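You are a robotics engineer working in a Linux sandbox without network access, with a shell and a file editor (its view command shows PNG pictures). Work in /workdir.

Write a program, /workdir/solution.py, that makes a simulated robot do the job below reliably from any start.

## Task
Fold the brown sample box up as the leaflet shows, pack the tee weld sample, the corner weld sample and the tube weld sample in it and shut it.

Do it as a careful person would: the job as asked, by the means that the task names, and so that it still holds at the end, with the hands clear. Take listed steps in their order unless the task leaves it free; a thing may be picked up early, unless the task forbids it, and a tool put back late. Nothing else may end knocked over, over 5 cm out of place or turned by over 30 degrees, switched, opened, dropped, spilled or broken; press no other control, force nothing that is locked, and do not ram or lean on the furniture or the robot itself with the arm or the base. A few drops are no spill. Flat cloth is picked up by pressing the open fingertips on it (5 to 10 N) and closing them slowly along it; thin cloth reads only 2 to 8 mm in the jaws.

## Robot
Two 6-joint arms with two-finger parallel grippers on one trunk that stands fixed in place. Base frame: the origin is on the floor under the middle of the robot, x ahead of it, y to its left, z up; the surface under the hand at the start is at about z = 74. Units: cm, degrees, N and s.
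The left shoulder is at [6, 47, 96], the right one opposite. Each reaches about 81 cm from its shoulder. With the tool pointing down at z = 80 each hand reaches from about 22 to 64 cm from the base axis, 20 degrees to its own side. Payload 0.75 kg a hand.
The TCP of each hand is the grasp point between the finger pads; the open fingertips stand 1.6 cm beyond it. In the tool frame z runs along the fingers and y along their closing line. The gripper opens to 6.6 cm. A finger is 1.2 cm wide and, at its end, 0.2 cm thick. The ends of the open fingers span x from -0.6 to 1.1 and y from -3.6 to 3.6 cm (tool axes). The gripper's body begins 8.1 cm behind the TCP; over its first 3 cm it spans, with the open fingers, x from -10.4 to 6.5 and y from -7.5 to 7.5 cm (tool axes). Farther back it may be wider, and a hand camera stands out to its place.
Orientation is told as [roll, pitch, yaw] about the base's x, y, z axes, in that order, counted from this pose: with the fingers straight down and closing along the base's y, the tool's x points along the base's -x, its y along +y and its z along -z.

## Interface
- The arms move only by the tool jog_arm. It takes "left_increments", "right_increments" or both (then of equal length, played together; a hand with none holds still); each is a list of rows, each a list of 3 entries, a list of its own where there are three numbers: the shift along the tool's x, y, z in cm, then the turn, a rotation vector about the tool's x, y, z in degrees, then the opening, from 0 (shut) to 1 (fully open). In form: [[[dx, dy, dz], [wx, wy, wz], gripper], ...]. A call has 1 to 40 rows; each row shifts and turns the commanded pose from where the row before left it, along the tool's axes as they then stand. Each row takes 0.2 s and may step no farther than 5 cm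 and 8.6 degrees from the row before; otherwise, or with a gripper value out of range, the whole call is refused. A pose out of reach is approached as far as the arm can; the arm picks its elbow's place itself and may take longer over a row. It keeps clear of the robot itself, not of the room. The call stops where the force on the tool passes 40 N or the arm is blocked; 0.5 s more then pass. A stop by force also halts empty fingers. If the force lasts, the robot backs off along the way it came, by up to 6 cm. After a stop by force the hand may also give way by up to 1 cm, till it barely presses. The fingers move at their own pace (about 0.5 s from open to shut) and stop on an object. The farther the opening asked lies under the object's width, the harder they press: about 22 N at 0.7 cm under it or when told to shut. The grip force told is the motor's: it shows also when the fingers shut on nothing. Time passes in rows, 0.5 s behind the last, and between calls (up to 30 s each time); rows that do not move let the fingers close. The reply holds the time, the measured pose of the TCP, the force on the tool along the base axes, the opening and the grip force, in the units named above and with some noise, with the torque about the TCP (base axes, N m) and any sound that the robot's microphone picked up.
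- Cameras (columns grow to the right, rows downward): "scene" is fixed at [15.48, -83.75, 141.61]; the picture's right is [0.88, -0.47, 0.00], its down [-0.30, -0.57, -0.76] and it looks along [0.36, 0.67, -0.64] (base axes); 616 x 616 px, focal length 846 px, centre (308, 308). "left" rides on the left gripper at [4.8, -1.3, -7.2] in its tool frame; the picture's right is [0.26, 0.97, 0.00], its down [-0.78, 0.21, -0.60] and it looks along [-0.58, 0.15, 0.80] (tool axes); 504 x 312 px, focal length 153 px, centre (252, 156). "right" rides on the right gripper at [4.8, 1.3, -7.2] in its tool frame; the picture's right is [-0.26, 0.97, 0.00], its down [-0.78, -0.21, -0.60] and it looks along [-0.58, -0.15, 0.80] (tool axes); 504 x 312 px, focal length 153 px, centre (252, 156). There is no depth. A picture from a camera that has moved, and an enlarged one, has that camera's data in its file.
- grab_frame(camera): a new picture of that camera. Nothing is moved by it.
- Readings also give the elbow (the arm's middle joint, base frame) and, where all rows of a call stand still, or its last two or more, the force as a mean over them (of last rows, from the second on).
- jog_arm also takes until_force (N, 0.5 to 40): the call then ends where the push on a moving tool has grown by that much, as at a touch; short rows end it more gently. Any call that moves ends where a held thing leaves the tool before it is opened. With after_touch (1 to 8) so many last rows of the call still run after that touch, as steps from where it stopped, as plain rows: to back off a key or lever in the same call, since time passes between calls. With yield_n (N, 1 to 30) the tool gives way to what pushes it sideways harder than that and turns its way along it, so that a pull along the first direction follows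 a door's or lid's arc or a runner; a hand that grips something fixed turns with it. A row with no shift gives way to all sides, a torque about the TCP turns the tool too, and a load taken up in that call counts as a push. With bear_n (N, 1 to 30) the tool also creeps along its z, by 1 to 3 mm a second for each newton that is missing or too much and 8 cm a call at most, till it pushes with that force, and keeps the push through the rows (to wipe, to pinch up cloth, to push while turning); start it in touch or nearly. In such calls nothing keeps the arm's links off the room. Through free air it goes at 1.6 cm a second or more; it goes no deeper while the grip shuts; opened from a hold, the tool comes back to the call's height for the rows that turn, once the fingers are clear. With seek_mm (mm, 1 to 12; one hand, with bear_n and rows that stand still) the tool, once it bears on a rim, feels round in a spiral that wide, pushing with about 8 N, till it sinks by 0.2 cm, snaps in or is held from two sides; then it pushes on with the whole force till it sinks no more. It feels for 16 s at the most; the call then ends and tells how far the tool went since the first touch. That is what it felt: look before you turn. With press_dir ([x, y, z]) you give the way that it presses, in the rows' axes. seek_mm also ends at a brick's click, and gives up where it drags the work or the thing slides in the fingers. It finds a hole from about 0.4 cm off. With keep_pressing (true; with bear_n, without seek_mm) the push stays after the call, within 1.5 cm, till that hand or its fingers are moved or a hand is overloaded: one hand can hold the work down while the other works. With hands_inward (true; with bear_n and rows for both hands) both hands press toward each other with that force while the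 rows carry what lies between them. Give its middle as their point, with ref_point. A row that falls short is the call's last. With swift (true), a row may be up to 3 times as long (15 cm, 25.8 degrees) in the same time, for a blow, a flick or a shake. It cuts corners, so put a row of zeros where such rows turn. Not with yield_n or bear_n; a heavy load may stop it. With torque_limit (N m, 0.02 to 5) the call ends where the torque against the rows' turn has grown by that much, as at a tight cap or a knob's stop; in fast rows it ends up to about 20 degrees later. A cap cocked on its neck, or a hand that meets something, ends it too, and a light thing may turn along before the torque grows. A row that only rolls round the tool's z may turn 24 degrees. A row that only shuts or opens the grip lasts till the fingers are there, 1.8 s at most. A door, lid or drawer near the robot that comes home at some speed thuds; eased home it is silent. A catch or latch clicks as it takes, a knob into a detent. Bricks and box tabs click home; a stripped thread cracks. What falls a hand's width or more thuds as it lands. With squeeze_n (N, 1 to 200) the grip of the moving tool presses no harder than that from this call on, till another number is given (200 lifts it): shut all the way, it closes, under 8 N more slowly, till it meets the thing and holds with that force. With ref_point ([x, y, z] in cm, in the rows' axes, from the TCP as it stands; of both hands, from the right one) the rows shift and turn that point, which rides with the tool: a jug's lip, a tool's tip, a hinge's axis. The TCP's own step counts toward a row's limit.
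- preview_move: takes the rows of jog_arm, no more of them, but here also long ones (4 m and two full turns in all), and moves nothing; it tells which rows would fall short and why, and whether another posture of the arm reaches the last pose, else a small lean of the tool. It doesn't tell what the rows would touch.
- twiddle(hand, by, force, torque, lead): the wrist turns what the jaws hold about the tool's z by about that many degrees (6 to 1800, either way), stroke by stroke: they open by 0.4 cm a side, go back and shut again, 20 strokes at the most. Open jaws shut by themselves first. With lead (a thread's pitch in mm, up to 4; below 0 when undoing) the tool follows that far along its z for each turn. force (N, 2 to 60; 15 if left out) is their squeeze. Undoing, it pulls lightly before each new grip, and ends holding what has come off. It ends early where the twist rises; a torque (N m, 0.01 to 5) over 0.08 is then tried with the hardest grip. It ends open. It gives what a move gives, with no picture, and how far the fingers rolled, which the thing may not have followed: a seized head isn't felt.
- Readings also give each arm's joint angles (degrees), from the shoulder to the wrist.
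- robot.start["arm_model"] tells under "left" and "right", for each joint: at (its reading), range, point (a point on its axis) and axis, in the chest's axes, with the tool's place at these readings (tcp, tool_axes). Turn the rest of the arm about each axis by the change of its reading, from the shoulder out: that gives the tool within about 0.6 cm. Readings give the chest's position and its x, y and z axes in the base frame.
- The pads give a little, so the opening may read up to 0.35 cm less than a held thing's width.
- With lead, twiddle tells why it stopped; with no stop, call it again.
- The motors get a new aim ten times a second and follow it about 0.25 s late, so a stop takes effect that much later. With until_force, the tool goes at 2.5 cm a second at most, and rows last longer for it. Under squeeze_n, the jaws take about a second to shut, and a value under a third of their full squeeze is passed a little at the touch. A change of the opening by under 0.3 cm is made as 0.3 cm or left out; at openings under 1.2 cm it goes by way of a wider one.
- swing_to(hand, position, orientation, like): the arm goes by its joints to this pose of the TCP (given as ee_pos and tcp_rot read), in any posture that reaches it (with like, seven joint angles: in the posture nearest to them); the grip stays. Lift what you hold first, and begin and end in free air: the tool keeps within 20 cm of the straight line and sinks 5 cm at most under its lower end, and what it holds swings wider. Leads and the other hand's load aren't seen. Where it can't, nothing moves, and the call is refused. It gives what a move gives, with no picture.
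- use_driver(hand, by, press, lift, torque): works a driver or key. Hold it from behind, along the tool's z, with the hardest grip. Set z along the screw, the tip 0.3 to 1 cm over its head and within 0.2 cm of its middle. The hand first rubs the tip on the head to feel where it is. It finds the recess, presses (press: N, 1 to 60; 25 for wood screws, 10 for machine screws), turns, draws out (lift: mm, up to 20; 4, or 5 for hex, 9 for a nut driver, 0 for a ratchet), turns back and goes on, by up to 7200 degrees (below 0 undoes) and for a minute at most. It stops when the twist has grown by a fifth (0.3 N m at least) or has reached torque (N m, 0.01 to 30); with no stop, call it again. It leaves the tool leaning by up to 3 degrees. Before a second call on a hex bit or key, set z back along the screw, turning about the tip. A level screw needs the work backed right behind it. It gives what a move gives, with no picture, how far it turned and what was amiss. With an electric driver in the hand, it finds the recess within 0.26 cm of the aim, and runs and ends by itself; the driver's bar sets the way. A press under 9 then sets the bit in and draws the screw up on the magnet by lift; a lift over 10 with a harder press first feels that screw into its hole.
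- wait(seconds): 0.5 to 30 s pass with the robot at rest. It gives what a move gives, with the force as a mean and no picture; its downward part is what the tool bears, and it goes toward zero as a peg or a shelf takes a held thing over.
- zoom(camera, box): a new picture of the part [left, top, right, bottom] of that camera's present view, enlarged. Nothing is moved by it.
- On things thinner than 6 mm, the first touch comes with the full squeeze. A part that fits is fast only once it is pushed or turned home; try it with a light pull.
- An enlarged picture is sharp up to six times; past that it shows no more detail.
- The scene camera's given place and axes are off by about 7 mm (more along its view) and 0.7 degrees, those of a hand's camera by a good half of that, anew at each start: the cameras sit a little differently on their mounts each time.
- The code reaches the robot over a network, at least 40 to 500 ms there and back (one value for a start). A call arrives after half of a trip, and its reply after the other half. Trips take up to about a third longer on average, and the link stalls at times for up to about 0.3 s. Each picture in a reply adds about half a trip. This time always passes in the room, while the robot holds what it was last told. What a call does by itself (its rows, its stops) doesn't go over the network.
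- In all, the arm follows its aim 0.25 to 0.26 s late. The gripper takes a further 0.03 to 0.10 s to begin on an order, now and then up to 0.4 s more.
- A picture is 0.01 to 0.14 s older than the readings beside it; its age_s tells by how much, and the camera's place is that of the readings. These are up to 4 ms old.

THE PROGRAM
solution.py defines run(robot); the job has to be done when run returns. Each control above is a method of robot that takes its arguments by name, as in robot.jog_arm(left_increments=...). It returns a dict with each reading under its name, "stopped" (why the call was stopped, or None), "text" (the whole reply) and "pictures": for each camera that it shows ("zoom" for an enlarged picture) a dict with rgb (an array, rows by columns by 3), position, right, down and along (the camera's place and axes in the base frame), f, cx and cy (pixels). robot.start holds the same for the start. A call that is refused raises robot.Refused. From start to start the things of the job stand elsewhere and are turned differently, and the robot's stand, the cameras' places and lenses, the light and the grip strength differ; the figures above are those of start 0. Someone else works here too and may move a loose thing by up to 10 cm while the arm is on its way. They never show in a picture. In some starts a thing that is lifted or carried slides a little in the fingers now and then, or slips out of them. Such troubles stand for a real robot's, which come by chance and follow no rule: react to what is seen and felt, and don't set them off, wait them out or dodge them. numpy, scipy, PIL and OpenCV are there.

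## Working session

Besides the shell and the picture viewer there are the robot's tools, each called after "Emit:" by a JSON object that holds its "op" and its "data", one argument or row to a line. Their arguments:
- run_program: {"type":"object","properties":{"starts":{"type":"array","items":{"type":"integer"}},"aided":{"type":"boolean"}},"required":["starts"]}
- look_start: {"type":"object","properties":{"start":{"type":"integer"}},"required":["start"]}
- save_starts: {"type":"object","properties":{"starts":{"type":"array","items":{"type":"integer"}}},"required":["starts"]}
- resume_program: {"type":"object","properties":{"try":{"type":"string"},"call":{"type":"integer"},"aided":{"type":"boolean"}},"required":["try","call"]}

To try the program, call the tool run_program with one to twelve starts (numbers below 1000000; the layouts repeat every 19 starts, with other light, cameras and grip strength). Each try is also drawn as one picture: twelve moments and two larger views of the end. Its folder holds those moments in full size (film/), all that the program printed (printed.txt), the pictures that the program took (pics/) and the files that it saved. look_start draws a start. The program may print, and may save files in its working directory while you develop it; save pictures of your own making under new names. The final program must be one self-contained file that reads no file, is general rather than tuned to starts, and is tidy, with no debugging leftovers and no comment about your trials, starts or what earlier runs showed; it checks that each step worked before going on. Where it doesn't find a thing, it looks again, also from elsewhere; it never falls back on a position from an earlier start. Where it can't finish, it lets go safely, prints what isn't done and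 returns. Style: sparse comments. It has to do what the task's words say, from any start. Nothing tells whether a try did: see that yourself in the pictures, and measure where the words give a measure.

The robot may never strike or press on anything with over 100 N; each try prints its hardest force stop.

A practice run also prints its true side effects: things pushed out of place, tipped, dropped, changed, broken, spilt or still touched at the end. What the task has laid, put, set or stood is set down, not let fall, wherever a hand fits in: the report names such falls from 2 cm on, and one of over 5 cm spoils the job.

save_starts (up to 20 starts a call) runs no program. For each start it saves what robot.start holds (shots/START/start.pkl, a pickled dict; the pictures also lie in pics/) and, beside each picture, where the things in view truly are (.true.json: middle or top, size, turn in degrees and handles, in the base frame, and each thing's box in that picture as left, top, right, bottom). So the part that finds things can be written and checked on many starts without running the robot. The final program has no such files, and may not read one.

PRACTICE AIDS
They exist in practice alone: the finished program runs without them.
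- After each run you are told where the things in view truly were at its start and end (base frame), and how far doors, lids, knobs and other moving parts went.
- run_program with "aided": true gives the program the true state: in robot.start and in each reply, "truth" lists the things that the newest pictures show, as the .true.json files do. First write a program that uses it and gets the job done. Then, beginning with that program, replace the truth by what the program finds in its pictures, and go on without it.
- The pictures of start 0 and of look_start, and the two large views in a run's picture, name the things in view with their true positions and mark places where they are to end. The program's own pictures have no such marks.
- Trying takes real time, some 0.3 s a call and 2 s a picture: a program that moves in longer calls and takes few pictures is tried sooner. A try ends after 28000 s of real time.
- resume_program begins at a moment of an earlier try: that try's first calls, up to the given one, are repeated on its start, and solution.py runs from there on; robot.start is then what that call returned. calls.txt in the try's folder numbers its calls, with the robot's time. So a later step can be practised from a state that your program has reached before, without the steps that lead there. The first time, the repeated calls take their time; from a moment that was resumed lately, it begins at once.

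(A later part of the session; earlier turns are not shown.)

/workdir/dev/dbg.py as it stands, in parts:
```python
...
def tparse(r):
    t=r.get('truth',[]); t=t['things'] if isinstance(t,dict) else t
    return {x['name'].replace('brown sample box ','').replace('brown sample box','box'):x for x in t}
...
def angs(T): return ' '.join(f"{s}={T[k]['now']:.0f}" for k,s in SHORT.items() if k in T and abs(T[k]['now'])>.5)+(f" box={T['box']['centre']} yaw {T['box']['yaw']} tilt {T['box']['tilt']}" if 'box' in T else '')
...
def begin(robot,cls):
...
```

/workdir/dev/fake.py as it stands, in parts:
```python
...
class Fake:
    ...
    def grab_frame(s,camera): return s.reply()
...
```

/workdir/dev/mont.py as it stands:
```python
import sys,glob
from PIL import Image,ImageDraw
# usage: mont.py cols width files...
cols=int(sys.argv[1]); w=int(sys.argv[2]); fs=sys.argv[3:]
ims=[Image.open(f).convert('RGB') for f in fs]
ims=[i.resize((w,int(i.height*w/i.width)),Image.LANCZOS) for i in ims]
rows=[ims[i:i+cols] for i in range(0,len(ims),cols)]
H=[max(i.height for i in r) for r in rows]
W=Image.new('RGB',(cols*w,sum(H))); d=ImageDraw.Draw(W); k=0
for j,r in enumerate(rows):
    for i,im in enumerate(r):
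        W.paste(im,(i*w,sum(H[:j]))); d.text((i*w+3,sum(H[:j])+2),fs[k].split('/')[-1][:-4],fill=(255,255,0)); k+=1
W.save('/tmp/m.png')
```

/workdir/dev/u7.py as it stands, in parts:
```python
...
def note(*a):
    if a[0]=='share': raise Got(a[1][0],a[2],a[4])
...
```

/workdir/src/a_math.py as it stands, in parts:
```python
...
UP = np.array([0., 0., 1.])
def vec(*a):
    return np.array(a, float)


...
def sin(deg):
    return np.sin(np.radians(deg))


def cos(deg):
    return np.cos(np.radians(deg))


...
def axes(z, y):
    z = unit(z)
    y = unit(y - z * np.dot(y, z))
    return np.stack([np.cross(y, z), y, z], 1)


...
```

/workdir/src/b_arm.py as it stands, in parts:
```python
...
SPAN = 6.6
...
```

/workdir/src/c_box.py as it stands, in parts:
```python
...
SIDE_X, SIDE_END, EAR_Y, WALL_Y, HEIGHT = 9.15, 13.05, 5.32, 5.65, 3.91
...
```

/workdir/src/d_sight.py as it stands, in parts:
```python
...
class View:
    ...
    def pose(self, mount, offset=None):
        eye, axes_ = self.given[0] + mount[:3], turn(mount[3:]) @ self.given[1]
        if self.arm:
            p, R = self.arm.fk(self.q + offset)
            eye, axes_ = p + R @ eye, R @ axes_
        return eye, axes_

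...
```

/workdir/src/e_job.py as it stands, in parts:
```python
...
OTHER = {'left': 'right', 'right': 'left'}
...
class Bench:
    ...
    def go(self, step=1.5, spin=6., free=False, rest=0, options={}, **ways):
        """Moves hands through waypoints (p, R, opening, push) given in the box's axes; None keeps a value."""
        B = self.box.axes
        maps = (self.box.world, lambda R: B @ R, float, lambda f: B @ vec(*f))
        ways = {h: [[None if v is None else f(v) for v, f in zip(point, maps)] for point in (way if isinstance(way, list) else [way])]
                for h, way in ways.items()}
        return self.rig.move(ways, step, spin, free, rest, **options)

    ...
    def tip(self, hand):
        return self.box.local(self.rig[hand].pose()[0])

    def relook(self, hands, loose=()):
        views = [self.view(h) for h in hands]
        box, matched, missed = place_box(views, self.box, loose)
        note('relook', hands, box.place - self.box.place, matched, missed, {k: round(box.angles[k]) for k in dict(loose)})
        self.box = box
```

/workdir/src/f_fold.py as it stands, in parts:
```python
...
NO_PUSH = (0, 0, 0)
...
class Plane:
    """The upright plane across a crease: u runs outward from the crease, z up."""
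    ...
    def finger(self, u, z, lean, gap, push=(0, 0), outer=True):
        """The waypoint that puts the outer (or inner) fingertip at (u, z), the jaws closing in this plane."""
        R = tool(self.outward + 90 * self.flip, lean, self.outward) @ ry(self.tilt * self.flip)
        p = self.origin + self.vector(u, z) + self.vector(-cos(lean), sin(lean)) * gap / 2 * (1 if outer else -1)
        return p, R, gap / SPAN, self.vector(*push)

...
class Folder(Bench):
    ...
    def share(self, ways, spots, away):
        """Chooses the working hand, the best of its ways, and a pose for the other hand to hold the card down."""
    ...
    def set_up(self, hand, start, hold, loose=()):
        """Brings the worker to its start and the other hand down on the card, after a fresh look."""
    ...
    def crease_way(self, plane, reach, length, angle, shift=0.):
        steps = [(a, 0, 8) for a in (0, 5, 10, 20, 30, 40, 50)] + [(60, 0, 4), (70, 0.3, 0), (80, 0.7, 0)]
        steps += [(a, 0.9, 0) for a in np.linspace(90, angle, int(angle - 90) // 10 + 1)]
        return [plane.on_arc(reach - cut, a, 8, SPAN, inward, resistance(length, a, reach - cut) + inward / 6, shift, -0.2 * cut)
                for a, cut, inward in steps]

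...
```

```bash
cd /workdir && cat src/e_job.py src/f_fold.py
```

```text
# ---------------------------------------------------------------- moving about and looking

OTHER = {'left': 'right', 'right': 'left'}


def tool(facing, lean=0., towards=0.):
    """Fingers down with the hand's camera on the side `facing`, the hand then leant over `towards`; both are bearings."""
    return turn(vec(-sin(towards), cos(towards), 0) * lean) @ rz(facing + 180) @ DOWN


def apart(a, b):
    return (np.linalg.norm(a[:, None, :3] - b[:, :3], axis=-1) - a[:, 3:] - b[:, 3]).min()


class Bench:
    def __init__(self, robot):
        self.robot, self.rig = robot, Rig(robot)
        self.box = None
        self.leaflet = np.zeros((0, 4))

    def room(self, balls):
        """Clearance of an arm's balls from the table, the robot's stand and the leaflet."""
        body = balls[6:]
        stand = np.hypot(np.maximum(body[:, 0] - 17.5, 0), np.maximum(body[:, 2] - 83.5, 0)) - body[:, 3]
        return min((body[:, 2] - body[:, 3]).min() - TABLE, stand.min(), apart(balls, self.leaflet) if len(self.leaflet) else 99)

    def card_balls(self):
        if self.box is None:
            return np.array([(40, 0, TABLE, 0.)])
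        points = np.concatenate([PANELS[name].rim[::4] @ R.T + t for name, (R, t) in self.box.frames().items()])
        return np.c_[points, np.full(len(points), 0.3)]

    def route(self, arm, p, R, grip, rise):
        """Joint angles along a way that goes up, across by the joints, and down."""
        def climb(p, R, near):
            top = max(p[2], TABLE + rise)
            return [arm.ik(vec(*p[:2], z), R, near) for z in np.linspace(p[2], top, int(np.ceil((top - p[2]) / 2.5)) + 1)]

        end = arm.solve(p, R)
        if end is None:
            raise Trouble('the %s hand cannot reach %s' % (arm.name, np.round(p)))
        up, down = climb(*arm.goal, arm.q + arm.offset), climb(p, R, end)[::-1]
        if any(q is None for q in up + down):
            return None
        a, b = up[-1], down[0]
        poses = [arm.fk(a + (b - a) * t) for t in np.linspace(0, 1, 9)]
        n = max(max(np.linalg.norm(P - p_) / 3.6, np.linalg.norm(turn_of(R_.T @ Q)) / 7.3) for (p_, R_), (P, Q) in zip(poses, poses[1:]))
        return up[1:-1] + [a + (b - a) * t for t in np.linspace(0, 1, int(np.ceil(8 * n)) + 2)] + down[1:]

    def travel(self, **goals):
        """Takes hands through free air to (p, R, opening), given in the base frame."""
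        card, best = self.card_balls(), None
        for rise in (0, 7, 10, 13, 17, 22, 27):
            routes = {h: self.route(self.rig[h], *goal, rise) for h, goal in goals.items()}
            if None in routes.values():
                continue
            for delay in [dict.fromkeys(routes, 0)] + [{h: 0, OTHER[h]: len(routes[h])} for h in routes if len(routes) > 1]:
                count = max(delay[h] + len(routes[h]) for h in routes)
                steps = {h: [route[min(max(i - delay[h], 0), len(route) - 1)] for i in range(count)] for h, route in routes.items()}
                gaps = []
                for i in range(count):
                    balls = {h: self.rig[h].balls(steps[h][i], goals[h][2]) if h in goals else
                             self.rig[h].balls(self.rig[h].q + self.rig[h].offset, self.rig[h].grip) for h in HANDS}
                    gaps.append([apart(*balls.values()) - 1] + [gap for h in goals for gap in (
                        self.room(balls[h]) - 1, apart(balls[h], card) - 1, balls[h][0, 2] - TABLE - 5)])
                gaps = np.array(gaps)
                worst = (gaps - np.minimum(np.minimum(gaps[0], gaps[-1]), 0.5)).min()
                if best is None or worst > best[0] + 0.1:
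                    best = (worst, steps)
            if best[0] > -0.3:
                break
        if best is None or best[0] < -2:
            raise Trouble('there is no free way for the hands')
        if best[0] < -0.3:
            note('tight way', best[0])
        paths = {h: [(*self.rig[h].fk(q), goals[h][2], np.zeros(3)) for q in steps] for h, steps in best[1].items()}
        if not self.rig.play(paths, free=True):
            raise Trouble('a hand met something on its way')

    def view(self, hand):
        arm = self.rig[hand]
        view = View(self.robot.grab_frame(camera=hand)['pictures'][hand], arm)
        view.eye, view.axes = view.pose(arm.mount, arm.offset)
        return view

    def sight(self, view, box, **options):
        x, cover, matched, missed = place_camera(view, box, **options)
        return cover if matched > 50 and missed < 0.1 * matched else None

    def find_blank(self, views):
        scores = []
        for box in blank_guesses(views):
            score = 0
            for view in views:
                pose = (view.eye, view.axes)
                _, _, matched, missed = place_camera(view, box)
                view.eye, view.axes = pose
                score += matched - 2 * missed
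            scores.append((score, box))
        score, box = max(scores, key=lambda s: s[0])
        return box if score > 100 else None

    def outlooks(self, hand, count):
        """Postures from which a hand's camera sees much of the blank, unlike each other and in a short round."""
        arm, rng, found = self.rig[hand], np.random.default_rng(0), []
        rim = self.box.world(np.concatenate([PANELS[name].corners for name in PANELS if name != 'base']))
        for _ in range(1500):
            R = tool(rng.uniform(-110, 110) + 90 * arm.side, rng.uniform(0, 35), rng.uniform(0, 360))
            p = self.box.world((0, 4, rng.uniform(8, 18))) + rz(90 * arm.side + rng.uniform(-70, 70))[:, 0] * rng.uniform(0, 26)
            q = arm.solve(p, R)
            if arm.ease(q) > 10 and self.room(arm.balls(q, 1)) > 3:
                d = (rim - p - R @ arm.camera[0]) @ R @ arm.camera[1]
                u, v = (d[:, :2] / np.maximum(d[:, 2:], 0.1)).T
                seen = (np.abs(u) < 1.55) & (v > -0.97) & ((v < -0.3) | (np.abs(u) < 0.3) & (v < 0.5))
                found.append(((seen / np.maximum(np.linalg.norm(d, axis=1), 22)).sum(), q, p, R))
        found = sorted(found, key=lambda f: -f[0])[:max(len(found) // 4, count)]
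        if not found:
            raise Trouble('the %s hand cannot look at the blank' % hand)
        chosen = found[:1]
        while len(chosen) < count:
            chosen.append(max(found, key=lambda f: min(np.linalg.norm((f[1] - c[1]) * [2, 2, 2, 1, 1, 0.5]) for c in chosen)))
        chosen.sort(key=lambda f: f[1][5])
        if abs(chosen[0][1][5] - arm.q[5]) > abs(chosen[-1][1][5] - arm.q[5]):
            chosen.reverse()
        return [(p, R, 1) for _, _, p, R in chosen]

    def aside(self, hand):
        return vec(30, 33 * self.rig[hand].side, TABLE + 20), tool(90 * self.rig[hand].side), 1

    def survey(self):
        """Looks at the flat blank from several sides, which also tells how the arms and cameras truly sit."""
        sightings = []
        for h in HANDS:
            for i, goal in enumerate(self.outlooks(h, 5)):
                self.travel(**{h: goal}, **({} if i else {OTHER[h]: self.aside(OTHER[h])}))
                view = self.view(h)
                cover = self.sight(view, self.box)
                note(h, 'sighted' if cover is not None else 'lost')
                if cover is not None:
                    sightings.append((view, cover, 0))
        self.box, = calibrate(self.rig.arms, sightings, [self.box])
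        for arm in self.rig.arms.values():
            arm.goal = arm.pose()

    def go(self, step=1.5, spin=6., free=False, rest=0, options={}, **ways):
        """Moves hands through waypoints (p, R, opening, push) given in the box's axes; None keeps a value."""
        B = self.box.axes
        maps = (self.box.world, lambda R: B @ R, float, lambda f: B @ vec(*f))
        ways = {h: [[None if v is None else f(v) for v, f in zip(point, maps)] for point in (way if isinstance(way, list) else [way])]
                for h, way in ways.items()}
        return self.rig.move(ways, step, spin, free, rest, **options)

    def hover(self, **goals):
        self.travel(**{h: (self.box.world(p), self.box.axes @ R, grip) for h, (p, R, grip) in goals.items()})

    def tip(self, hand):
        return self.box.local(self.rig[hand].pose()[0])

    def relook(self, hands, loose=()):
        views = [self.view(h) for h in hands]
        box, matched, missed = place_box(views, self.box, loose)
        note('relook', hands, box.place - self.box.place, matched, missed, {k: round(box.angles[k]) for k in dict(loose)})
        self.box = box


# ---------------------------------------------------------------- folding

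NO_PUSH = (0, 0, 0)


def bearing(deg):
    return vec(cos(deg), sin(deg), 0)


def lowest(R):
    """How far a corner of the shut fingertips hangs below their middle."""
    return 0.5 * abs(R[2, 0]) + 0.2 * abs(R[2, 1])


def resistance(length, angle, radius):
    """The force, at this radius, that bends a fresh crease of this length to the angle."""
    return 0.0165 * length * min(angle, 9 + 0.4 * angle) / radius


class Plane:
    """The upright plane across a crease: u runs outward from the crease, z up."""

    def __init__(self, origin, outward, flip, tilt):
        self.origin, self.outward, self.out, self.flip, self.tilt = vec(*origin, 0), outward, bearing(outward), flip, tilt
        self.floor = 0.11 + 0.5 * abs(sin(tilt))

    def vector(self, u, z):
        return self.out * u + UP * z

    def finger(self, u, z, lean, gap, push=(0, 0), outer=True):
        """The waypoint that puts the outer (or inner) fingertip at (u, z), the jaws closing in this plane."""
        R = tool(self.outward + 90 * self.flip, lean, self.outward) @ ry(self.tilt * self.flip)
        p = self.origin + self.vector(u, z) + self.vector(-cos(lean), sin(lean)) * gap / 2 * (1 if outer else -1)
        return p, R, gap / SPAN, self.vector(*push)

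    def on_arc(self, radius, angle, lean, gap, inward, onward, shift=0., above=0.):
        c, s = cos(angle), sin(angle)
        return self.finger(shift + radius * c + above * s, self.floor + radius * s - above * c, lean, gap,
                           (-inward * c - onward * s, -inward * s + onward * c))


class Folder(Bench):
    holding = None

    def postures(self, hand, way):
        """Balls of an arm along a way in the box's axes, and the margin that the arm has there."""
        arm, balls, margin = self.rig[hand], [], 9
        for p, R, grip, *_ in way:
            q = arm.solve(self.box.world(p), self.box.axes @ R)
            if arm.ease(q) < 0:
                return None, -9
            balls.append(arm.balls(q, grip))
            margin = min(margin, arm.ease(q) / 4, self.room(balls[-1]))
        return np.concatenate(balls), margin

    def holds(self, hand, spots, away):
        card = self.card_balls()
        card = card[card[:, 2] > TABLE + 1]
        for spot, lean, towards, facing in product(spots, (12, 26, 40), range(-90, 91, 30), range(0, 360, 45)):
            R = tool(away + towards + facing, lean, away + towards)
            pose = (vec(*spot, 2 * HALF_CARD + lowest(R)), R, 0)
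            balls, margin = self.postures(hand, [pose])
            if margin > 0:
                yield pose, balls, min(margin, apart(balls, card) + 1.5 if len(card) else 9), 0.3 * cos(facing) - 0.005 * lean

    def share(self, ways, spots, away):
        """Chooses the working hand, the best of its ways, and a pose for the other hand to hold the card down."""
        best = (0,)
        for hand in HANDS:
            tried = [(i, *self.postures(hand, way[::max(1, len(way) // 6)] + way[-1:])) for i, (way, _) in enumerate(ways)]
            tried = sorted((t for t in tried if t[2] > 0), key=lambda t: ways[t[0]][1] - min(t[2], 3))[:12]
            holds = list(self.holds(OTHER[hand], spots, away)) if tried else []
            if tried and self.holding and self.holding[0] != hand and any(np.allclose(self.holding[1][0][:2], s) for s in spots):
                holds.append((self.holding[1], *self.postures(OTHER[hand], [self.holding[1]]), 1.))
            for (key, swept, margin), (pose, balls, room, bonus) in product(tried, holds):
                least = min(margin, room, apart(swept, balls), 3)
                if least > 0:
                    best = max(best, (least + bonus - ways[key][1] + 0.1 * min(margin, 6) + 9, hand, key, pose, least), key=lambda b: b[0])
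        if len(best) == 1:
            raise Trouble('the hands cannot both get at the box')
        note('share', best[1], best[2], 'margin', best[4], 'hold', best[3][0], -best[3][1][:, 2], best[3][1][:, 0])
        return best[1:4]

    def let_go(self):
        if self.holding:
            hand, (p, R, _) = self.holding
            self.go(**{hand: [(None, None, None, NO_PUSH), (self.tip(hand) + UP * 1.5,), (p + UP * 6,)]})
            self.holding = None

    def set_up(self, hand, start, hold, loose=()):
        """Brings the worker to its start and the other hand down on the card, after a fresh look."""
        other, (p, R, _) = OTHER[hand], hold
        if self.holding and self.holding[1] is hold:
            self.hover(**{hand: start})
            return self.relook([hand], loose)
        self.let_go()
        self.hover(**{hand: start, other: (p + UP * 5, R, 0)})
        self.relook(HANDS, loose)
        self.go(**{other: (p + UP,)}, free=True)
        self.go(**{other: [(p,), (None, None, None, (0, 0, -15))]}, step=0.5)
        self.holding = (other, hold)

    def catch_edge(self, hand, plane, reach, force):
        """Slides the outer finger along the table against a cut edge; tells how far the edge gave way."""
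        self.go(**{hand: plane.finger(reach + 0.4, 1.3, 8, SPAN)}, free=True)
        self.rig.settle([hand])
        self.go(**{hand: [plane.finger(reach + 0.4, plane.floor, 8, SPAN), plane.finger(reach, plane.floor, 8, SPAN),
                          plane.finger(reach, plane.floor, 8, SPAN, (-force, -1))]}, step=0.3, rest=2)
        shift = (self.tip(hand) - plane.origin) @ plane.out + SPAN / 2 * cos(8) - reach
        note('edge', shift, self.tip(hand))
        return shift

    def press_home(self, hand, within=0.15):
        """Adds to the push till the fingertip has got to its goal."""
        arm = self.rig[hand]
        for _ in range(3):
            miss = arm.goal[0] - arm.pose()[0]
            note('   miss', self.box.axes.T @ miss)
            if np.linalg.norm(miss) < within:
                break
            way = unit(miss)
            q = arm.q + arm.offset
            soft = (arm.fk(q + arm.give(q, 0.1 * way))[0] - arm.fk(q)[0]) @ way * 10
            self.rig.move({hand: [(None, None, None, arm.push + way * min(np.linalg.norm(miss) * (1 / soft + 0.4), 2))]}, rest=1)

    def crease_way(self, plane, reach, length, angle, shift=0.):
        steps = [(a, 0, 8) for a in (0, 5, 10, 20, 30, 40, 50)] + [(60, 0, 4), (70, 0.3, 0), (80, 0.7, 0)]
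        steps += [(a, 0.9, 0) for a in np.linspace(90, angle, int(angle - 90) // 10 + 1)]
        return [plane.on_arc(reach - cut, a, 8, SPAN, inward, resistance(length, a, reach - cut) + inward / 6, shift, -0.2 * cut)
                for a, cut, inward in steps]

    def crease(self, name, origin, outward, reach, length, angle, spots, loose=()):
        planes = [Plane(origin, outward, flip, tilt) for flip in (1, -1) for tilt in (0, 10, -10, 20, -20)]
        hand, i, hold = self.share([(self.crease_way(p, reach, length, angle), abs(p.tilt) / 25) for p in planes], spots, outward + 180)
        plane = planes[i]
        self.set_up(hand, plane.finger(reach + 0.4, 5, 8, SPAN)[:3], hold, loose)
        shift = self.catch_edge(hand, plane, reach, 8)
        self.go(**{hand: self.crease_way(plane, reach, length, angle, shift)}, step=0.35, rest=2)
        self.press_home(hand)
        snap(self, (*origin, 2), 7, 'peak'); where(self)
        self.go(**{hand: [plane.on_arc(reach - 0.5, 90, 8, SPAN, 0, 0, shift), plane.finger(shift + 2.5, reach + 0.3, 8, SPAN),
                          plane.finger(shift + 2.5, reach + 3, 8, SPAN)]})
        self.box = self.box.bent({name: 0.6 * (angle - 15)})
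        self.relook(HANDS, {name: 15})
        snap(self, (*origin, 2), 7, 'rest')

    def side(self, s):
        self.crease(('side', s), (s * SIDE_X, 0), 90 - 90 * s, SIDE_END - SIDE_X, 2 * EAR_Y, 125, [(-3 * s, 0), (-6 * s, 0)])

    def ear_way(self, s, t, R):
        def point(a, push=1., radius=3.):
            normal = vec(s * cos(a), t * sin(a), 0)
            hinge = vec(s * np.interp(a, (0, 45, 90, 150), (10.6, 9.6, 9.5, 9.9)), t * EAR_Y, 2.4)
            return hinge + radius * vec(-s * sin(a), t * cos(a), 0) + 0.6 * normal, R, 0, -push * normal

        out = point(-25, 0)
        return ([(out[0] + UP * 3.5, R, 0, NO_PUSH), out] + [point(a) for a in range(0, 151, 15)],
                [point(a, 0) for a in (120, 90)] + [(point(70, 0)[0] + UP * 3.5,)])

    def ear(self, s, t):
        grips = [tool(facing, lean, towards) for facing in range(0, 360, 45) for lean in (8, 18, 28) for towards in range(0, 360, 45)]
        hand, i, hold = self.share([(self.ear_way(s, t, R)[0], 15 * (1 + R[2, 2])) for R in grips], [(-3 * s, 0), (-6 * s, 0)], 90 + 90 * s)
        way, back = self.ear_way(s, t, grips[i])
        self.set_up(hand, way[0][:3], hold)
        self.go(**{hand: way[1]})
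        self.go(**{hand: way[2:]}, step=0.6, rest=2)
        self.press_home(hand)
        snap(self, (s * 9, t * 5, 2), 7, 'peak'); where(self)
        self.go(**{hand: back}, step=1)
        name = ('front ear' if t < 0 else 'back ear', s)
        self.box = self.box.bent({name: 80})
        self.relook(HANDS, {name: 15, ('side', s): 8})
        snap(self, (s * 9, t * 5, 2), 7, 'rest')

    def raise_way(self, plane, shift=0.):
        reach, length = INNER_END - WALL_Y, 2 * SIDE_X
        steps = [(a, 0, 4.5) for a in (0, 3, 6, 10, 15, 20)] + [(30, 0.1, 3.5), (40, 0.2, 2.5), (50, 0.4, 1.5), (60, 0.6, 0.5),
                                                                  (70, 0.9, 0), (85, 1.4, 0), (100, 1.6, 0)]
        return [plane.on_arc(reach - cut, a, 8, SPAN, inward, resistance(length, a, reach - cut) + inward / 8, shift)
                for a, cut, inward in steps]

    def raise_front(self):
        planes = [Plane((0, -WALL_Y), -90, flip, tilt) for flip in (1, -1) for tilt in (0, 10, -10, 20, -20)]
        hand, i, hold = self.share([(self.raise_way(p), abs(p.tilt) / 25) for p in planes], [(-2, 4), (2, 4)], 90)
        plane, reach = planes[i], INNER_END - WALL_Y
        self.set_up(hand, plane.finger(reach + 0.4, 5, 8, SPAN)[:3], hold)
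        shift = self.catch_edge(hand, plane, reach, 4.5)
        way = self.raise_way(plane, shift)
        self.go(**{hand: way[:7]}, step=0.4)
        snap(self, (0, -8, 2), 11, 'lift'); where(self)
        self.go(**{hand: way[7:]}, step=0.6, rest=2)
        snap(self, (0, -8, 2), 11, 'peak'); where(self)
        self.go(**{hand: [plane.finger(3, 6.8, 8, SPAN), plane.finger(8, 6.8, 8, SPAN), plane.finger(8, 10, 8, SPAN)]})
        self.box = self.box.bent({'front': 42, 'top': 10, 'inner': 10})
        self.relook(HANDS, {'front': 15, 'top': 8, 'inner': 8})
        snap(self, (0, -8, 2), 11, 'rest')

    def roll_way(self, plane):
        way = []
        for a in (30, 45, 60, 75):
            edge = 8.1 * vec(cos(a), sin(a))
            way.append(plane.finger(edge[0] - 0.1, edge[1] + 0.15 - 1.4, 35, np.interp(a, (30, 60), (1.5, 3.5)), outer=False))
        for fold, lean, slack in ((0, 35, 3.5), (25, 35, 2.3), (50, 35, 1), (70, 35, 0.4), (90, 29, 0), (110, 20, 0), (130, 12, 0),
                                  (150, 6, 0), (165, 3, -0.1), (180, 0, -0.2)):
            u = -0.68 * sin(fold / 2) - 2.3 * sin(fold) + 0.15 * cos(fold)
            z = 4.06 + 0.68 * cos(fold / 2) + 2.3 * cos(fold) + 0.15 * sin(fold)
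            push = resistance(2 * SIDE_X, fold / 2, 2.8) * vec(-cos(fold), -sin(fold))
            way.append(plane.finger(u, z, lean, (0.15 + slack - u) / cos(lean), (min(push[0], 0), push[1]), outer=False))
        return way

    def roll_front(self):
        planes = [Plane((0, -WALL_Y), -90, flip, tilt) for flip in (1, -1) for tilt in (0, 10, -10, 20, -20)]
        hand, i, hold = self.share([(self.roll_way(p), abs(p.tilt) / 25) for p in planes], [(-2, 4), (2, 4)], 90)
        way = self.roll_way(planes[i])
        self.set_up(hand, (way[0][0] + vec(0, -1.5, 5), *way[0][1:3]), hold)
        self.go(**{hand: [(way[0][0] + vec(0, -1.5, 0),), way[0]]})
        for a, b in ((1, 5), (5, 8), (8, 10), (10, 12), (12, 14)):
            self.go(**{hand: way[a:b]}, step=0.5, spin=4)
            snap(self, (0, -6, 3), 11, b); where(self)
        self.go(**{hand: (None, None, 0, NO_PUSH)}, rest=3)
        snap(self, (0, -6, 3), 11, 'pinch'); where(self)
        self.go(**{hand: [(None, None, 0.5), (way[-1][0] + UP * 6,)]})
        self.box = self.box.bent({k: 90 for k in ('front', 'top', 'inner', ('side', 1), ('side', -1), ('front ear', 1), ('front ear', -1))})
        self.relook(HANDS, {'front': 15})
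        snap(self, (0, -6, 3), 11, 'rest')
```

```bash
cd /workdir; cat dev/dbg.py dev/f1.py dev/f2.py dev/mk.sh dev/last.sh; ls runs/024*; cat runs/024*/log.txt | cut -c1-220 | head -80
```

```text
import pickle, base64, zlib
np.set_printoptions(precision=2,suppress=True,linewidth=200)
_log=open('log.txt','w')
def note(*a):
    _log.write(' '.join(str(round(float(x),2)) if isinstance(x,(float,np.floating)) else str(x) for x in a)+'\n'); _log.flush()
def tparse(r):
    t=r.get('truth',[]); t=t['things'] if isinstance(t,dict) else t
    return {x['name'].replace('brown sample box ','').replace('brown sample box','box'):x for x in t}
SHORT={'left side':'ls','right side':'rs','left front ear':'lfe','right front ear':'rfe','left back ear':'lbe','right back ear':'rbe','front wall':'fw','wall top':'wt','inner wall':'iw','back wall':'bw','lid':'lid','left lid wing':'lw','right lid wing':'rw','lid flap':'fl'}
def angs(T): return ' '.join(f"{s}={T[k]['now']:.0f}" for k,s in SHORT.items() if k in T and abs(T[k]['now'])>.5)+(f" box={T['box']['centre']} yaw {T['box']['yaw']} tilt {T['box']['tilt']}" if 'box' in T else '')
class Spy:
    def __init__(s,robot,n=0): s._r=robot; s.n=n; s.start=robot.start; s.Refused=robot.Refused; s.clock=0
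    def __getattr__(s,k):
        f=getattr(s._r,k)
        def g(**kw):
            r=f(**kw); s.n+=1; s.clock=r.get('clock',s.clock)
            for l in r['text'].split('\n'):
                if any(w in l.lower() for w in ('click','thud','sound','heard','crack')): note('  SOUND',l[:150])
            return r
        return g
_scene={}
def snap(j,p=(0,0,2),half=16,tag=''):
    v=_scene['v']; P=j.box.world(p); u,w=v.project(P); s=half*v.f/((P-v.eye)@v.axes[:,2])
    s=min(s,307); u=np.clip(u,s,616-s); w=np.clip(w,s,616-s)
    T=tparse(j.robot.zoom(camera='scene',box=[int(u-s),int(w-s),int(u+s),int(w+s)])); note('SNAP',j.robot.n,f't={j.robot.clock}',tag,angs(T)); return T
def where(j,*hs):
    note('  ',*[f"{h[0]} {j.tip(h)} want {j.box.local(j.rig[h].goal[0])} F {j.box.axes.T@j.rig[h].force} g {j.rig[h].gap}" for h in hs or HANDS])
def _plain(o):
    if isinstance(o,dict): return {k:_plain(v) for k,v in o.items()}
    if isinstance(o,list): return [_plain(v) for v in o]
    if type(o).__name__ in ('Box','Arm','Sample'): return ('@',type(o).__name__,_plain(o.__dict__))
    return o
def _rich(o):
    if isinstance(o,dict): return {k:_rich(v) for k,v in o.items()}
    if isinstance(o,list): return [_rich(v) for v in o]
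    if isinstance(o,tuple) and len(o)==3 and isinstance(o[0],str) and o[0]=='@':
        x=globals()[o[1]].__new__(globals()[o[1]]); x.__dict__.update(_rich(o[2])); return x
    return o
def save(j,name):
    d={k:v for k,v in j.__dict__.items() if k not in('robot','rig','sightings')}
    pickle.dump(dict(job=_plain(d),arms=_plain(j.rig.arms),n=j.robot.n,scene=_scene['pic']),open(f'ck_{name}.pkl','wb')); note('CHECKPOINT',name,'call',j.robot.n,'t',j.robot.clock)
def begin(robot,cls):
    if STATE is None:
        j=cls(Spy(robot)); _scene['pic']={**robot.start['pictures']['scene'],'rgb':np.zeros((4,4,3),np.uint8)}
    else:
        d=pickle.loads(zlib.decompress(base64.b64decode(STATE))); j=cls.__new__(cls); j.__dict__.update(_rich(d['job'])); j.robot=Spy(robot,d['n'])
        j.rig=Rig.__new__(Rig); j.rig.robot=j.robot; j.rig.arms=_rich(d['arms']); j.rig.take(robot.start); _scene['pic']=d['scene']
    _scene['v']=View(_scene['pic'])
    return j
def run(robot):
    j=begin(robot,Folder); S=robot.start
    V=[View(S['pictures']['scene'])]+[View(S['pictures'][h],j.rig[h]) for h in HANDS]
    j.box=j.find_blank(V); note(j.box.place)
    for v in V: j.sight(v,j.box)
    j.leaflet=find_leaflet(V)
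    j.survey(); note(j.box.place); snap(j); save(j,'survey')
    j.side(1); save(j,'side1'); j.side(-1); save(j,'sides')
    j.ear(-1,1); j.ear(-1,-1); j.ear(1,1); j.ear(1,-1); snap(j); save(j,'ears')
def trial(j,hand,plane,name,lean,z,fz,force,tan,step,top=12,reach=3.9):
    F=lambda u,z_,push=(0,0): plane.finger(u,z_+0.2*sin(lean)+.5*abs(sin(plane.tilt)),lean,SPAN,push)
    def at():
        t=j.tip(hand)-plane.origin; R=j.box.axes.T@j.rig[hand].pose()[1]; c=[t+R[:,1]*s*j.rig[hand].gap/2 for s in (1,-1)]; c=max(c,key=lambda p:p@plane.out)
        return vec(c@plane.out-reach,c[2]-0.2*sin(lean)-.5*abs(sin(plane.tilt)),c@np.cross(UP,plane.out))
    j.go(**{hand:[F(reach+.5,1.2)]},free=True)
    j.go(**{hand:[F(reach+.5,z),F(reach+.5,z,(0,-fz))]},step=.4); a=at()
    j.go(**{hand:[F(reach-.1,z,(0,-fz)),F(reach-.1,z,(-force,-fz))]},step=.3,rest=2); b=at(); e=b[0]
    if e<-1: note('  popped',lean,plane.tilt,z,fz,force,a,b); j.go(**{hand:[(j.tip(hand)+UP,None,None,NO_PUSH)]}); return
    j.go(**{hand:[F(e+reach*cos(t),z+reach*sin(t),(-force*cos(t)-tan*sin(t),-force*sin(t)+tan*cos(t))) for t in np.linspace(0,top,3)]},step=step); c=at()
    T=tparse(j.robot.grab_frame(camera=hand))
    note('lean',lean,'tilt',plane.tilt,'z',z,'fz',fz,'F',force,'tan',tan,'step',step,a,b,c,'->',T[name]['now'] if name in T else None)
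    j.go(**{hand:[(None,None,None,NO_PUSH),F(reach+1,1.5)]})
def run(robot):
    j=begin(robot,Folder)
    for s,name in ((1,'right side'),(-1,'left side')):
        planes=[Plane((s*SIDE_X,0),90-90*s,flip,tilt) for flip in (1,-1) for tilt in (0,10,-10,20,-20)]
        hand,i,hold=j.share([(j.crease_way(p,3.9,10.6,125),abs(p.tilt)/25) for p in planes],[(-3*s,0),(-6*s,0)],90+90*s)
        pl=planes[i]; j.set_up(hand,pl.finger(4.3,5,8,SPAN)[:3],hold)
        for tilt,lean,z,fz,force,tan,step in ((pl.tilt,8,0,3,8,1,.3),(pl.tilt,8,0,3,5,1,.3),(pl.tilt,8,0,3,3,1,.3),(0,8,0,3,8,1,.3),(0,8,0,3,5,1,.3),(0,3,0,3,5,1,.3),(0,20,0,3,5,1,.3),(0,8,0,3,5,1,.1),(0,8,0,3,5,1,.8)):
            trial(j,hand,Plane((s*SIDE_X,0),90-90*s,pl.flip,tilt),name,lean,z,fz,force,tan,step)
        j.go(**{hand:pl.finger(4.3,5,8,SPAN)})
#!/bin/sh
# mk.sh FILE [checkpoint.pkl]
cd /workdir; cat src/*.py dev/dbg.py "$1" > solution.py
python3 - "$2" >> solution.py <<'EOP'
import sys,base64,zlib,pickle
if sys.argv[1]:
    b=open(sys.argv[1],'rb').read(); print('STATE=%r'%base64.b64encode(zlib.compress(b)).decode()); print('resume at call',pickle.loads(b)['n'],file=sys.stderr)
else: print('STATE=None')
EOP
python3 -m py_compile solution.py
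#!/bin/sh
# last.sh cols width [glob] : show log of newest run and montage its pictures
cd /workdir; d=$(ls -dt runs/* | head -1); echo $d; cat $d/log.txt | cut -c1-220; tail -5 $d/printed.txt; python3 dev/mont.py $1 $2 $(ls $d/pics/*.png | grep -v /000_ | grep -E "${3:-.}" | tail -${4:-30})
calls.txt
film
film.png
log.txt
pics
printed.txt
solution.py
share right 6 margin 3 hold [-6.    0.    0.62] [-0.32  0.56  0.77] [ 0.34  0.82 -0.45]
relook ('left', 'right') [-0.1  -0.1  -0.06] 182 50 {}
lean 8 tilt 10 z 0 fz 3 F 8 tan 1 step 0.3 [ 0.56 -0.11 -0.04] [-0.21 -0.08 -0.11] [-0.37  0.58  0.  ] -> 9.7
lean 8 tilt 10 z 0 fz 3 F 5 tan 1 step 0.3 [ 0.38 -0.12 -0.04] [-0.32 -0.08  0.04] [-0.37  0.49  0.02] -> 8.8
lean 8 tilt 10 z 0 fz 3 F 3 tan 1 step 0.3 [ 0.3  -0.13 -0.17] [-0.32 -0.08 -0.14] [-0.35  0.43 -0.15] -> 7.5
lean 8 tilt 0 z 0 fz 3 F 8 tan 1 step 0.3 [ 0.55 -0.12 -0.  ] [-0.4  -0.07  0.12] [-0.52  0.43 -0.05] -> 7.7
lean 8 tilt 0 z 0 fz 3 F 5 tan 1 step 0.3 [ 0.48 -0.09 -0.32] [-0.5  -0.08 -0.03] [-0.54  0.4  -0.04] -> 7.0
lean 3 tilt 0 z 0 fz 3 F 5 tan 1 step 0.3 [ 0.46 -0.13 -0.15] [-0.49 -0.1  -0.03] [-0.52  0.49 -0.09] -> 8.4
lean 20 tilt 0 z 0 fz 3 F 5 tan 1 step 0.3 [ 0.72 -0.1   0.05] [-0.53  0.02  0.1 ] [-0.59  0.59  0.1 ] -> 8.8
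lean 8 tilt 0 z 0 fz 3 F 5 tan 1 step 0.1 [ 0.53 -0.13 -0.11] [-0.5  -0.07  0.  ] [-0.57  0.49 -0.02] -> 8.7
lean 8 tilt 0 z 0 fz 3 F 5 tan 1 step 0.8 [ 0.65 -0.11 -0.04] [-0.55 -0.09  0.09] [-0.58  0.52 -0.06] -> 8.9
share left 1 margin 3 hold [3.   0.   0.62] [ 0.56 -0.32  0.77] [ 0.12 -0.88 -0.45]
relook ('left', 'right') [-0.65 -0.02 -0.97] 168 25 {}
lean 8 tilt 10 z 0 fz 3 F 8 tan 1 step 0.3 [ 0.59  0.06 -0.01] [-0.9   0.12 -0.49] [-1.46  0.24 -0.73] -> 0.2
  popped 8 10 0 3 5 [ 0.62  0.07 -0.04] [-1.77  0.43 -1.25]
  popped 8 10 0 3 3 [ 0.43  0.08 -0.12] [-1.17  0.32 -0.92]
  popped 8 0 0 3 8 [ 0.42  0.08 -0.11] [-1.55  0.26 -1.58]
  popped 8 0 0 3 5 [ 0.62  0.06 -0.21] [-1.93  0.5  -1.42]
  popped 3 0 0 3 5 [ 0.55  0.05 -0.08] [-1.51  0.22 -1.23]
  popped 20 0 0 3 5 [ 0.39  0.64 -0.09] [-1.77  1.1  -1.01]
  popped 8 0 0 3 5 [ 0.41  0.3  -0.2 ] [-1.84  0.67 -1.44]
  popped 8 0 0 3 5 [ 0.62  0.08 -0.2 ] [-1.53  0.28 -1.24]
```

```bash
cd /workdir && ls runs/024*/pics runs/024*/film; cat runs/024*/printed.txt | tail; python3 dev/mont.py 3 504 $(ls runs/024*/pics/*left.png | tail -6)
```

```text
runs/024_start8/film:
00_0s.png
01_14s.png
02_32s.png
03_43s.png
04_61s.png
05_72s.png
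06_90s.png
07_102s.png
08_131s.png
09_148s.png
10_176s.png
11_190s.png

runs/024_start8/pics:
028_zoom.json
028_zoom.png
031_left.json
031_left.png
032_right.json
032_right.png
040_right.json
040_right.png
048_right.json
048_right.png
055_right.json
055_right.png
062_right.json
062_right.png
070_right.json
070_right.png
077_right.json
077_right.png
084_right.json
084_right.png
092_right.json
092_right.png
099_right.json
099_right.png
105_left.json
105_left.png
106_right.json
106_right.png
114_left.json
114_left.png
```

View /tmp/m.png

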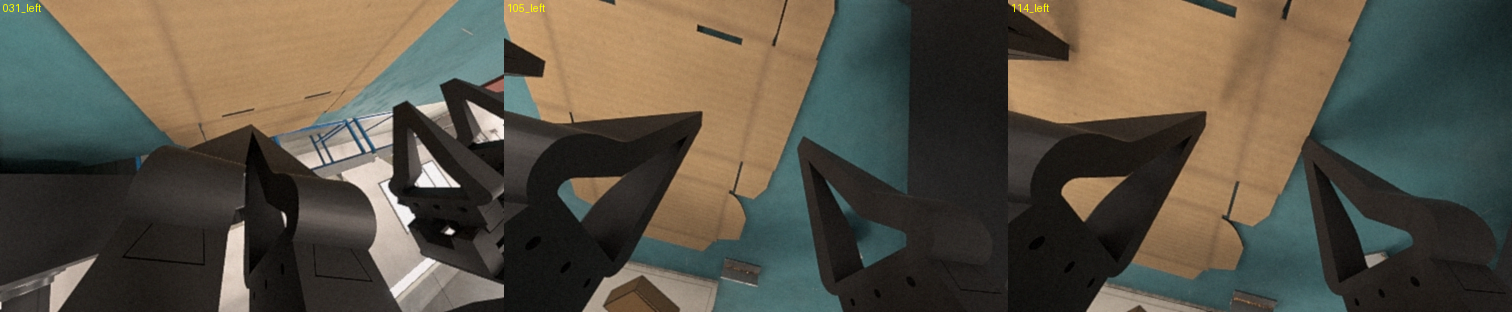

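```bash
cd /workdir && python3 dev/mont.py 3 616 runs/024*/film/0[6-9]*.png runs/024*/film/1*.png; sed -n 100,125p runs/024*/calls.txt | cut -c1-200
```

```text
100 153.1 s jog_arm
101 154.1 s jog_arm
102 155.1 s jog_arm
103 156.6 s jog_arm
104 158.8 s jog_arm
105 160.0 s jog_arm
106 161.1 s jog_arm
107 162.6 s jog_arm
108 164.6 s jog_arm
109 165.6 s jog_arm
110 166.7 s jog_arm
111 168.3 s jog_arm
112 170.3 s jog_arm
113 171.3 s jog_arm
114 172.6 s jog_arm
115 173.8 s jog_arm
116 175.8 s jog_arm
117 176.8 s jog_arm
118 178.3 s jog_arm
119 179.7 s jog_arm
120 181.7 s jog_arm
121 182.7 s jog_arm
122 183.8 s jog_arm
123 185.2 s jog_arm
124 187.2 s jog_arm
125 188.2 s jog_arm
```

View /tmp/m.png

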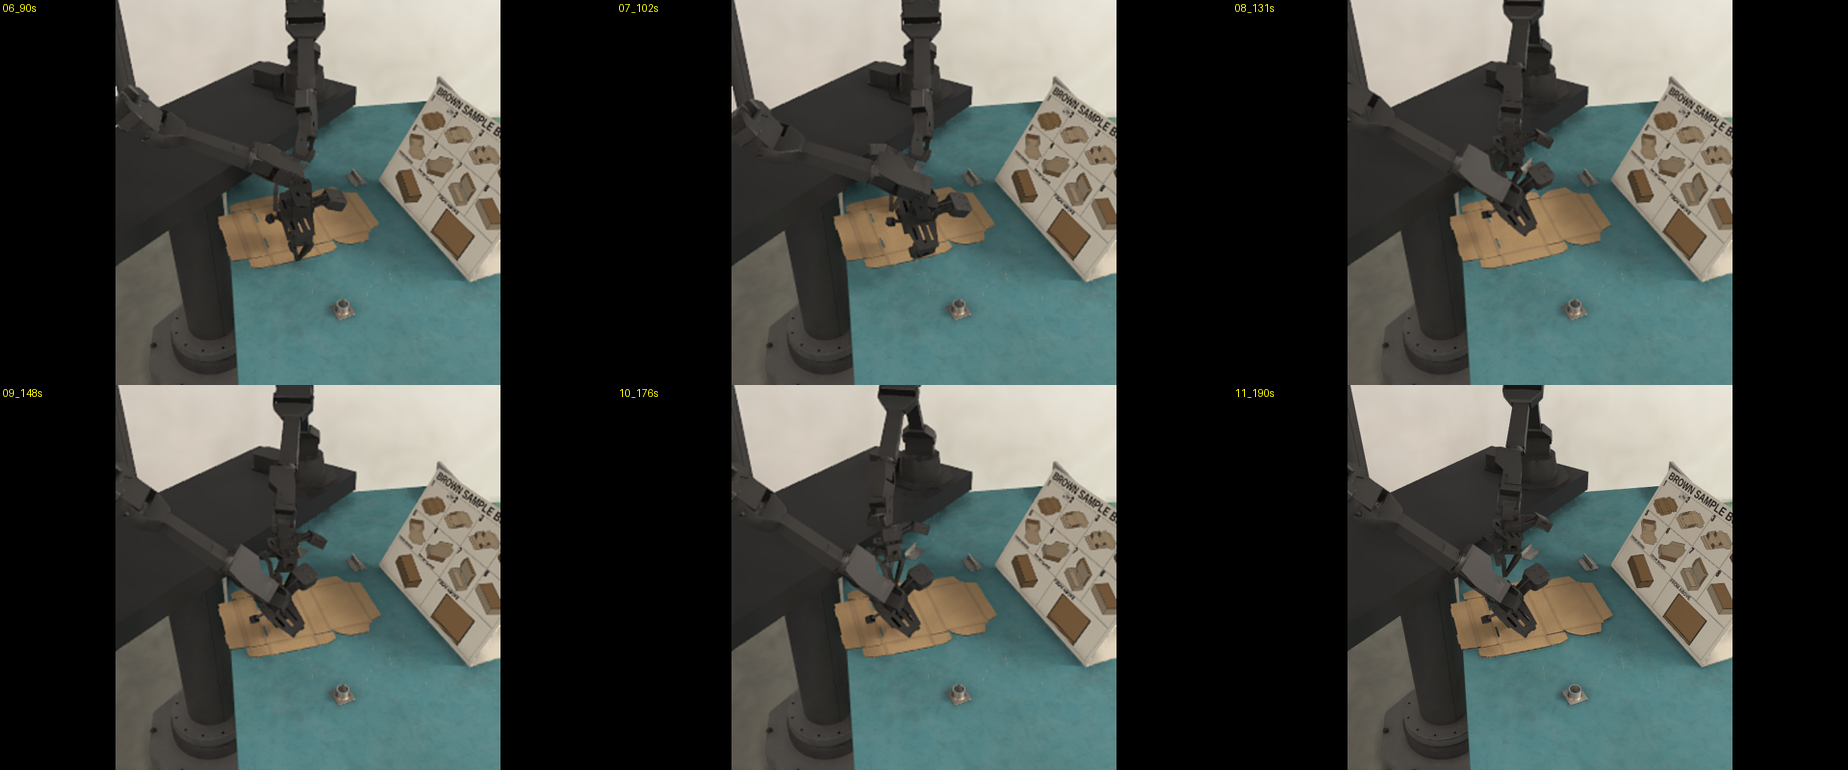

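```bash
cd /workdir && cat > dev/f2.py <<'EOF'
def trial(j,hand,plane,name,lean,z,fz,force,tan,step,top=12,reach=3.9):
    F=lambda u,z_,push=(0,0): plane.finger(u,z_+0.2*sin(lean)+.5*abs(sin(plane.tilt)),lean,SPAN,push)
    def at():
        t=j.tip(hand)-plane.origin; R=j.box.axes.T@j.rig[hand].pose()[1]; c=[t+R[:,1]*s*j.rig[hand].gap/2 for s in (1,-1)]; c=max(c,key=lambda p:p@plane.out)
        return vec(c@plane.out-reach,c[2]-0.2*sin(lean)-.5*abs(sin(plane.tilt)),c@np.cross(UP,plane.out))
    j.go(**{hand:[F(reach+.5,1.2)]},free=True)
    j.go(**{hand:[F(reach+.5,z),F(reach+.5,z,(0,-fz))]},step=.4); a=at()
    j.go(**{hand:[F(reach-.1,z,(0,-fz)),F(reach-.1,z,(-force,-fz))]},step=.3,rest=2); b=at(); e=b[0]
    j.go(**{hand:[F(e+reach*cos(t),z+reach*sin(t),(-force*cos(t)-tan*sin(t),-force*sin(t)+tan*cos(t))) for t in np.linspace(0,top,3)]},step=step); c=at()
    T=tparse(j.robot.grab_frame(camera=hand))
    note('lean',lean,'tilt',plane.tilt,'z',z,'fz',fz,'F',force,'tan',tan,'step',step,a,b,c,'->',angs(T),'holder',j.tip(OTHER[hand]))
    j.go(**{hand:[(None,None,None,NO_PUSH),F(reach+1,1.5),F(reach+1,5)]})
    j.relook([hand]); note(j.box.place)
def run(robot):
    j=begin(robot,Folder)
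    for s,name in ((-1,'left side'),):
        planes=[Plane((s*SIDE_X,0),90-90*s,flip,tilt) for flip in (1,-1) for tilt in (0,10,-10,20,-20)]
        hand,i,hold=j.share([(j.crease_way(p,3.9,10.6,125),abs(p.tilt)/25) for p in planes],[(-3*s,0),(-6*s,0)],90+90*s)
        pl=planes[i]; j.set_up(hand,pl.finger(4.3,5,8,SPAN)[:3],hold); note(j.box.place)
        for tilt,lean,z,fz,force,tan,step in ((pl.tilt,8,0,3,3,1,.3),(pl.tilt,8,0,3,2,1,.3),(pl.tilt,8,0,1,3,1,.3),(0,8,0,3,4,1,.3),(0,8,0,6,4,1,.3),(0,20,0,3,4,1,.3),(0,8,0,3,5,1,.3),(0,8,0,3,6,1,.3)):
            trial(j,hand,Plane((s*SIDE_X,0),90-90*s,pl.flip,tilt),name,lean,z,fz,force,tan,step)
EOF
dev/mk.sh dev/f2.py runs/023_start8/ck_survey.pkl
```

```text
resume at call 21
```

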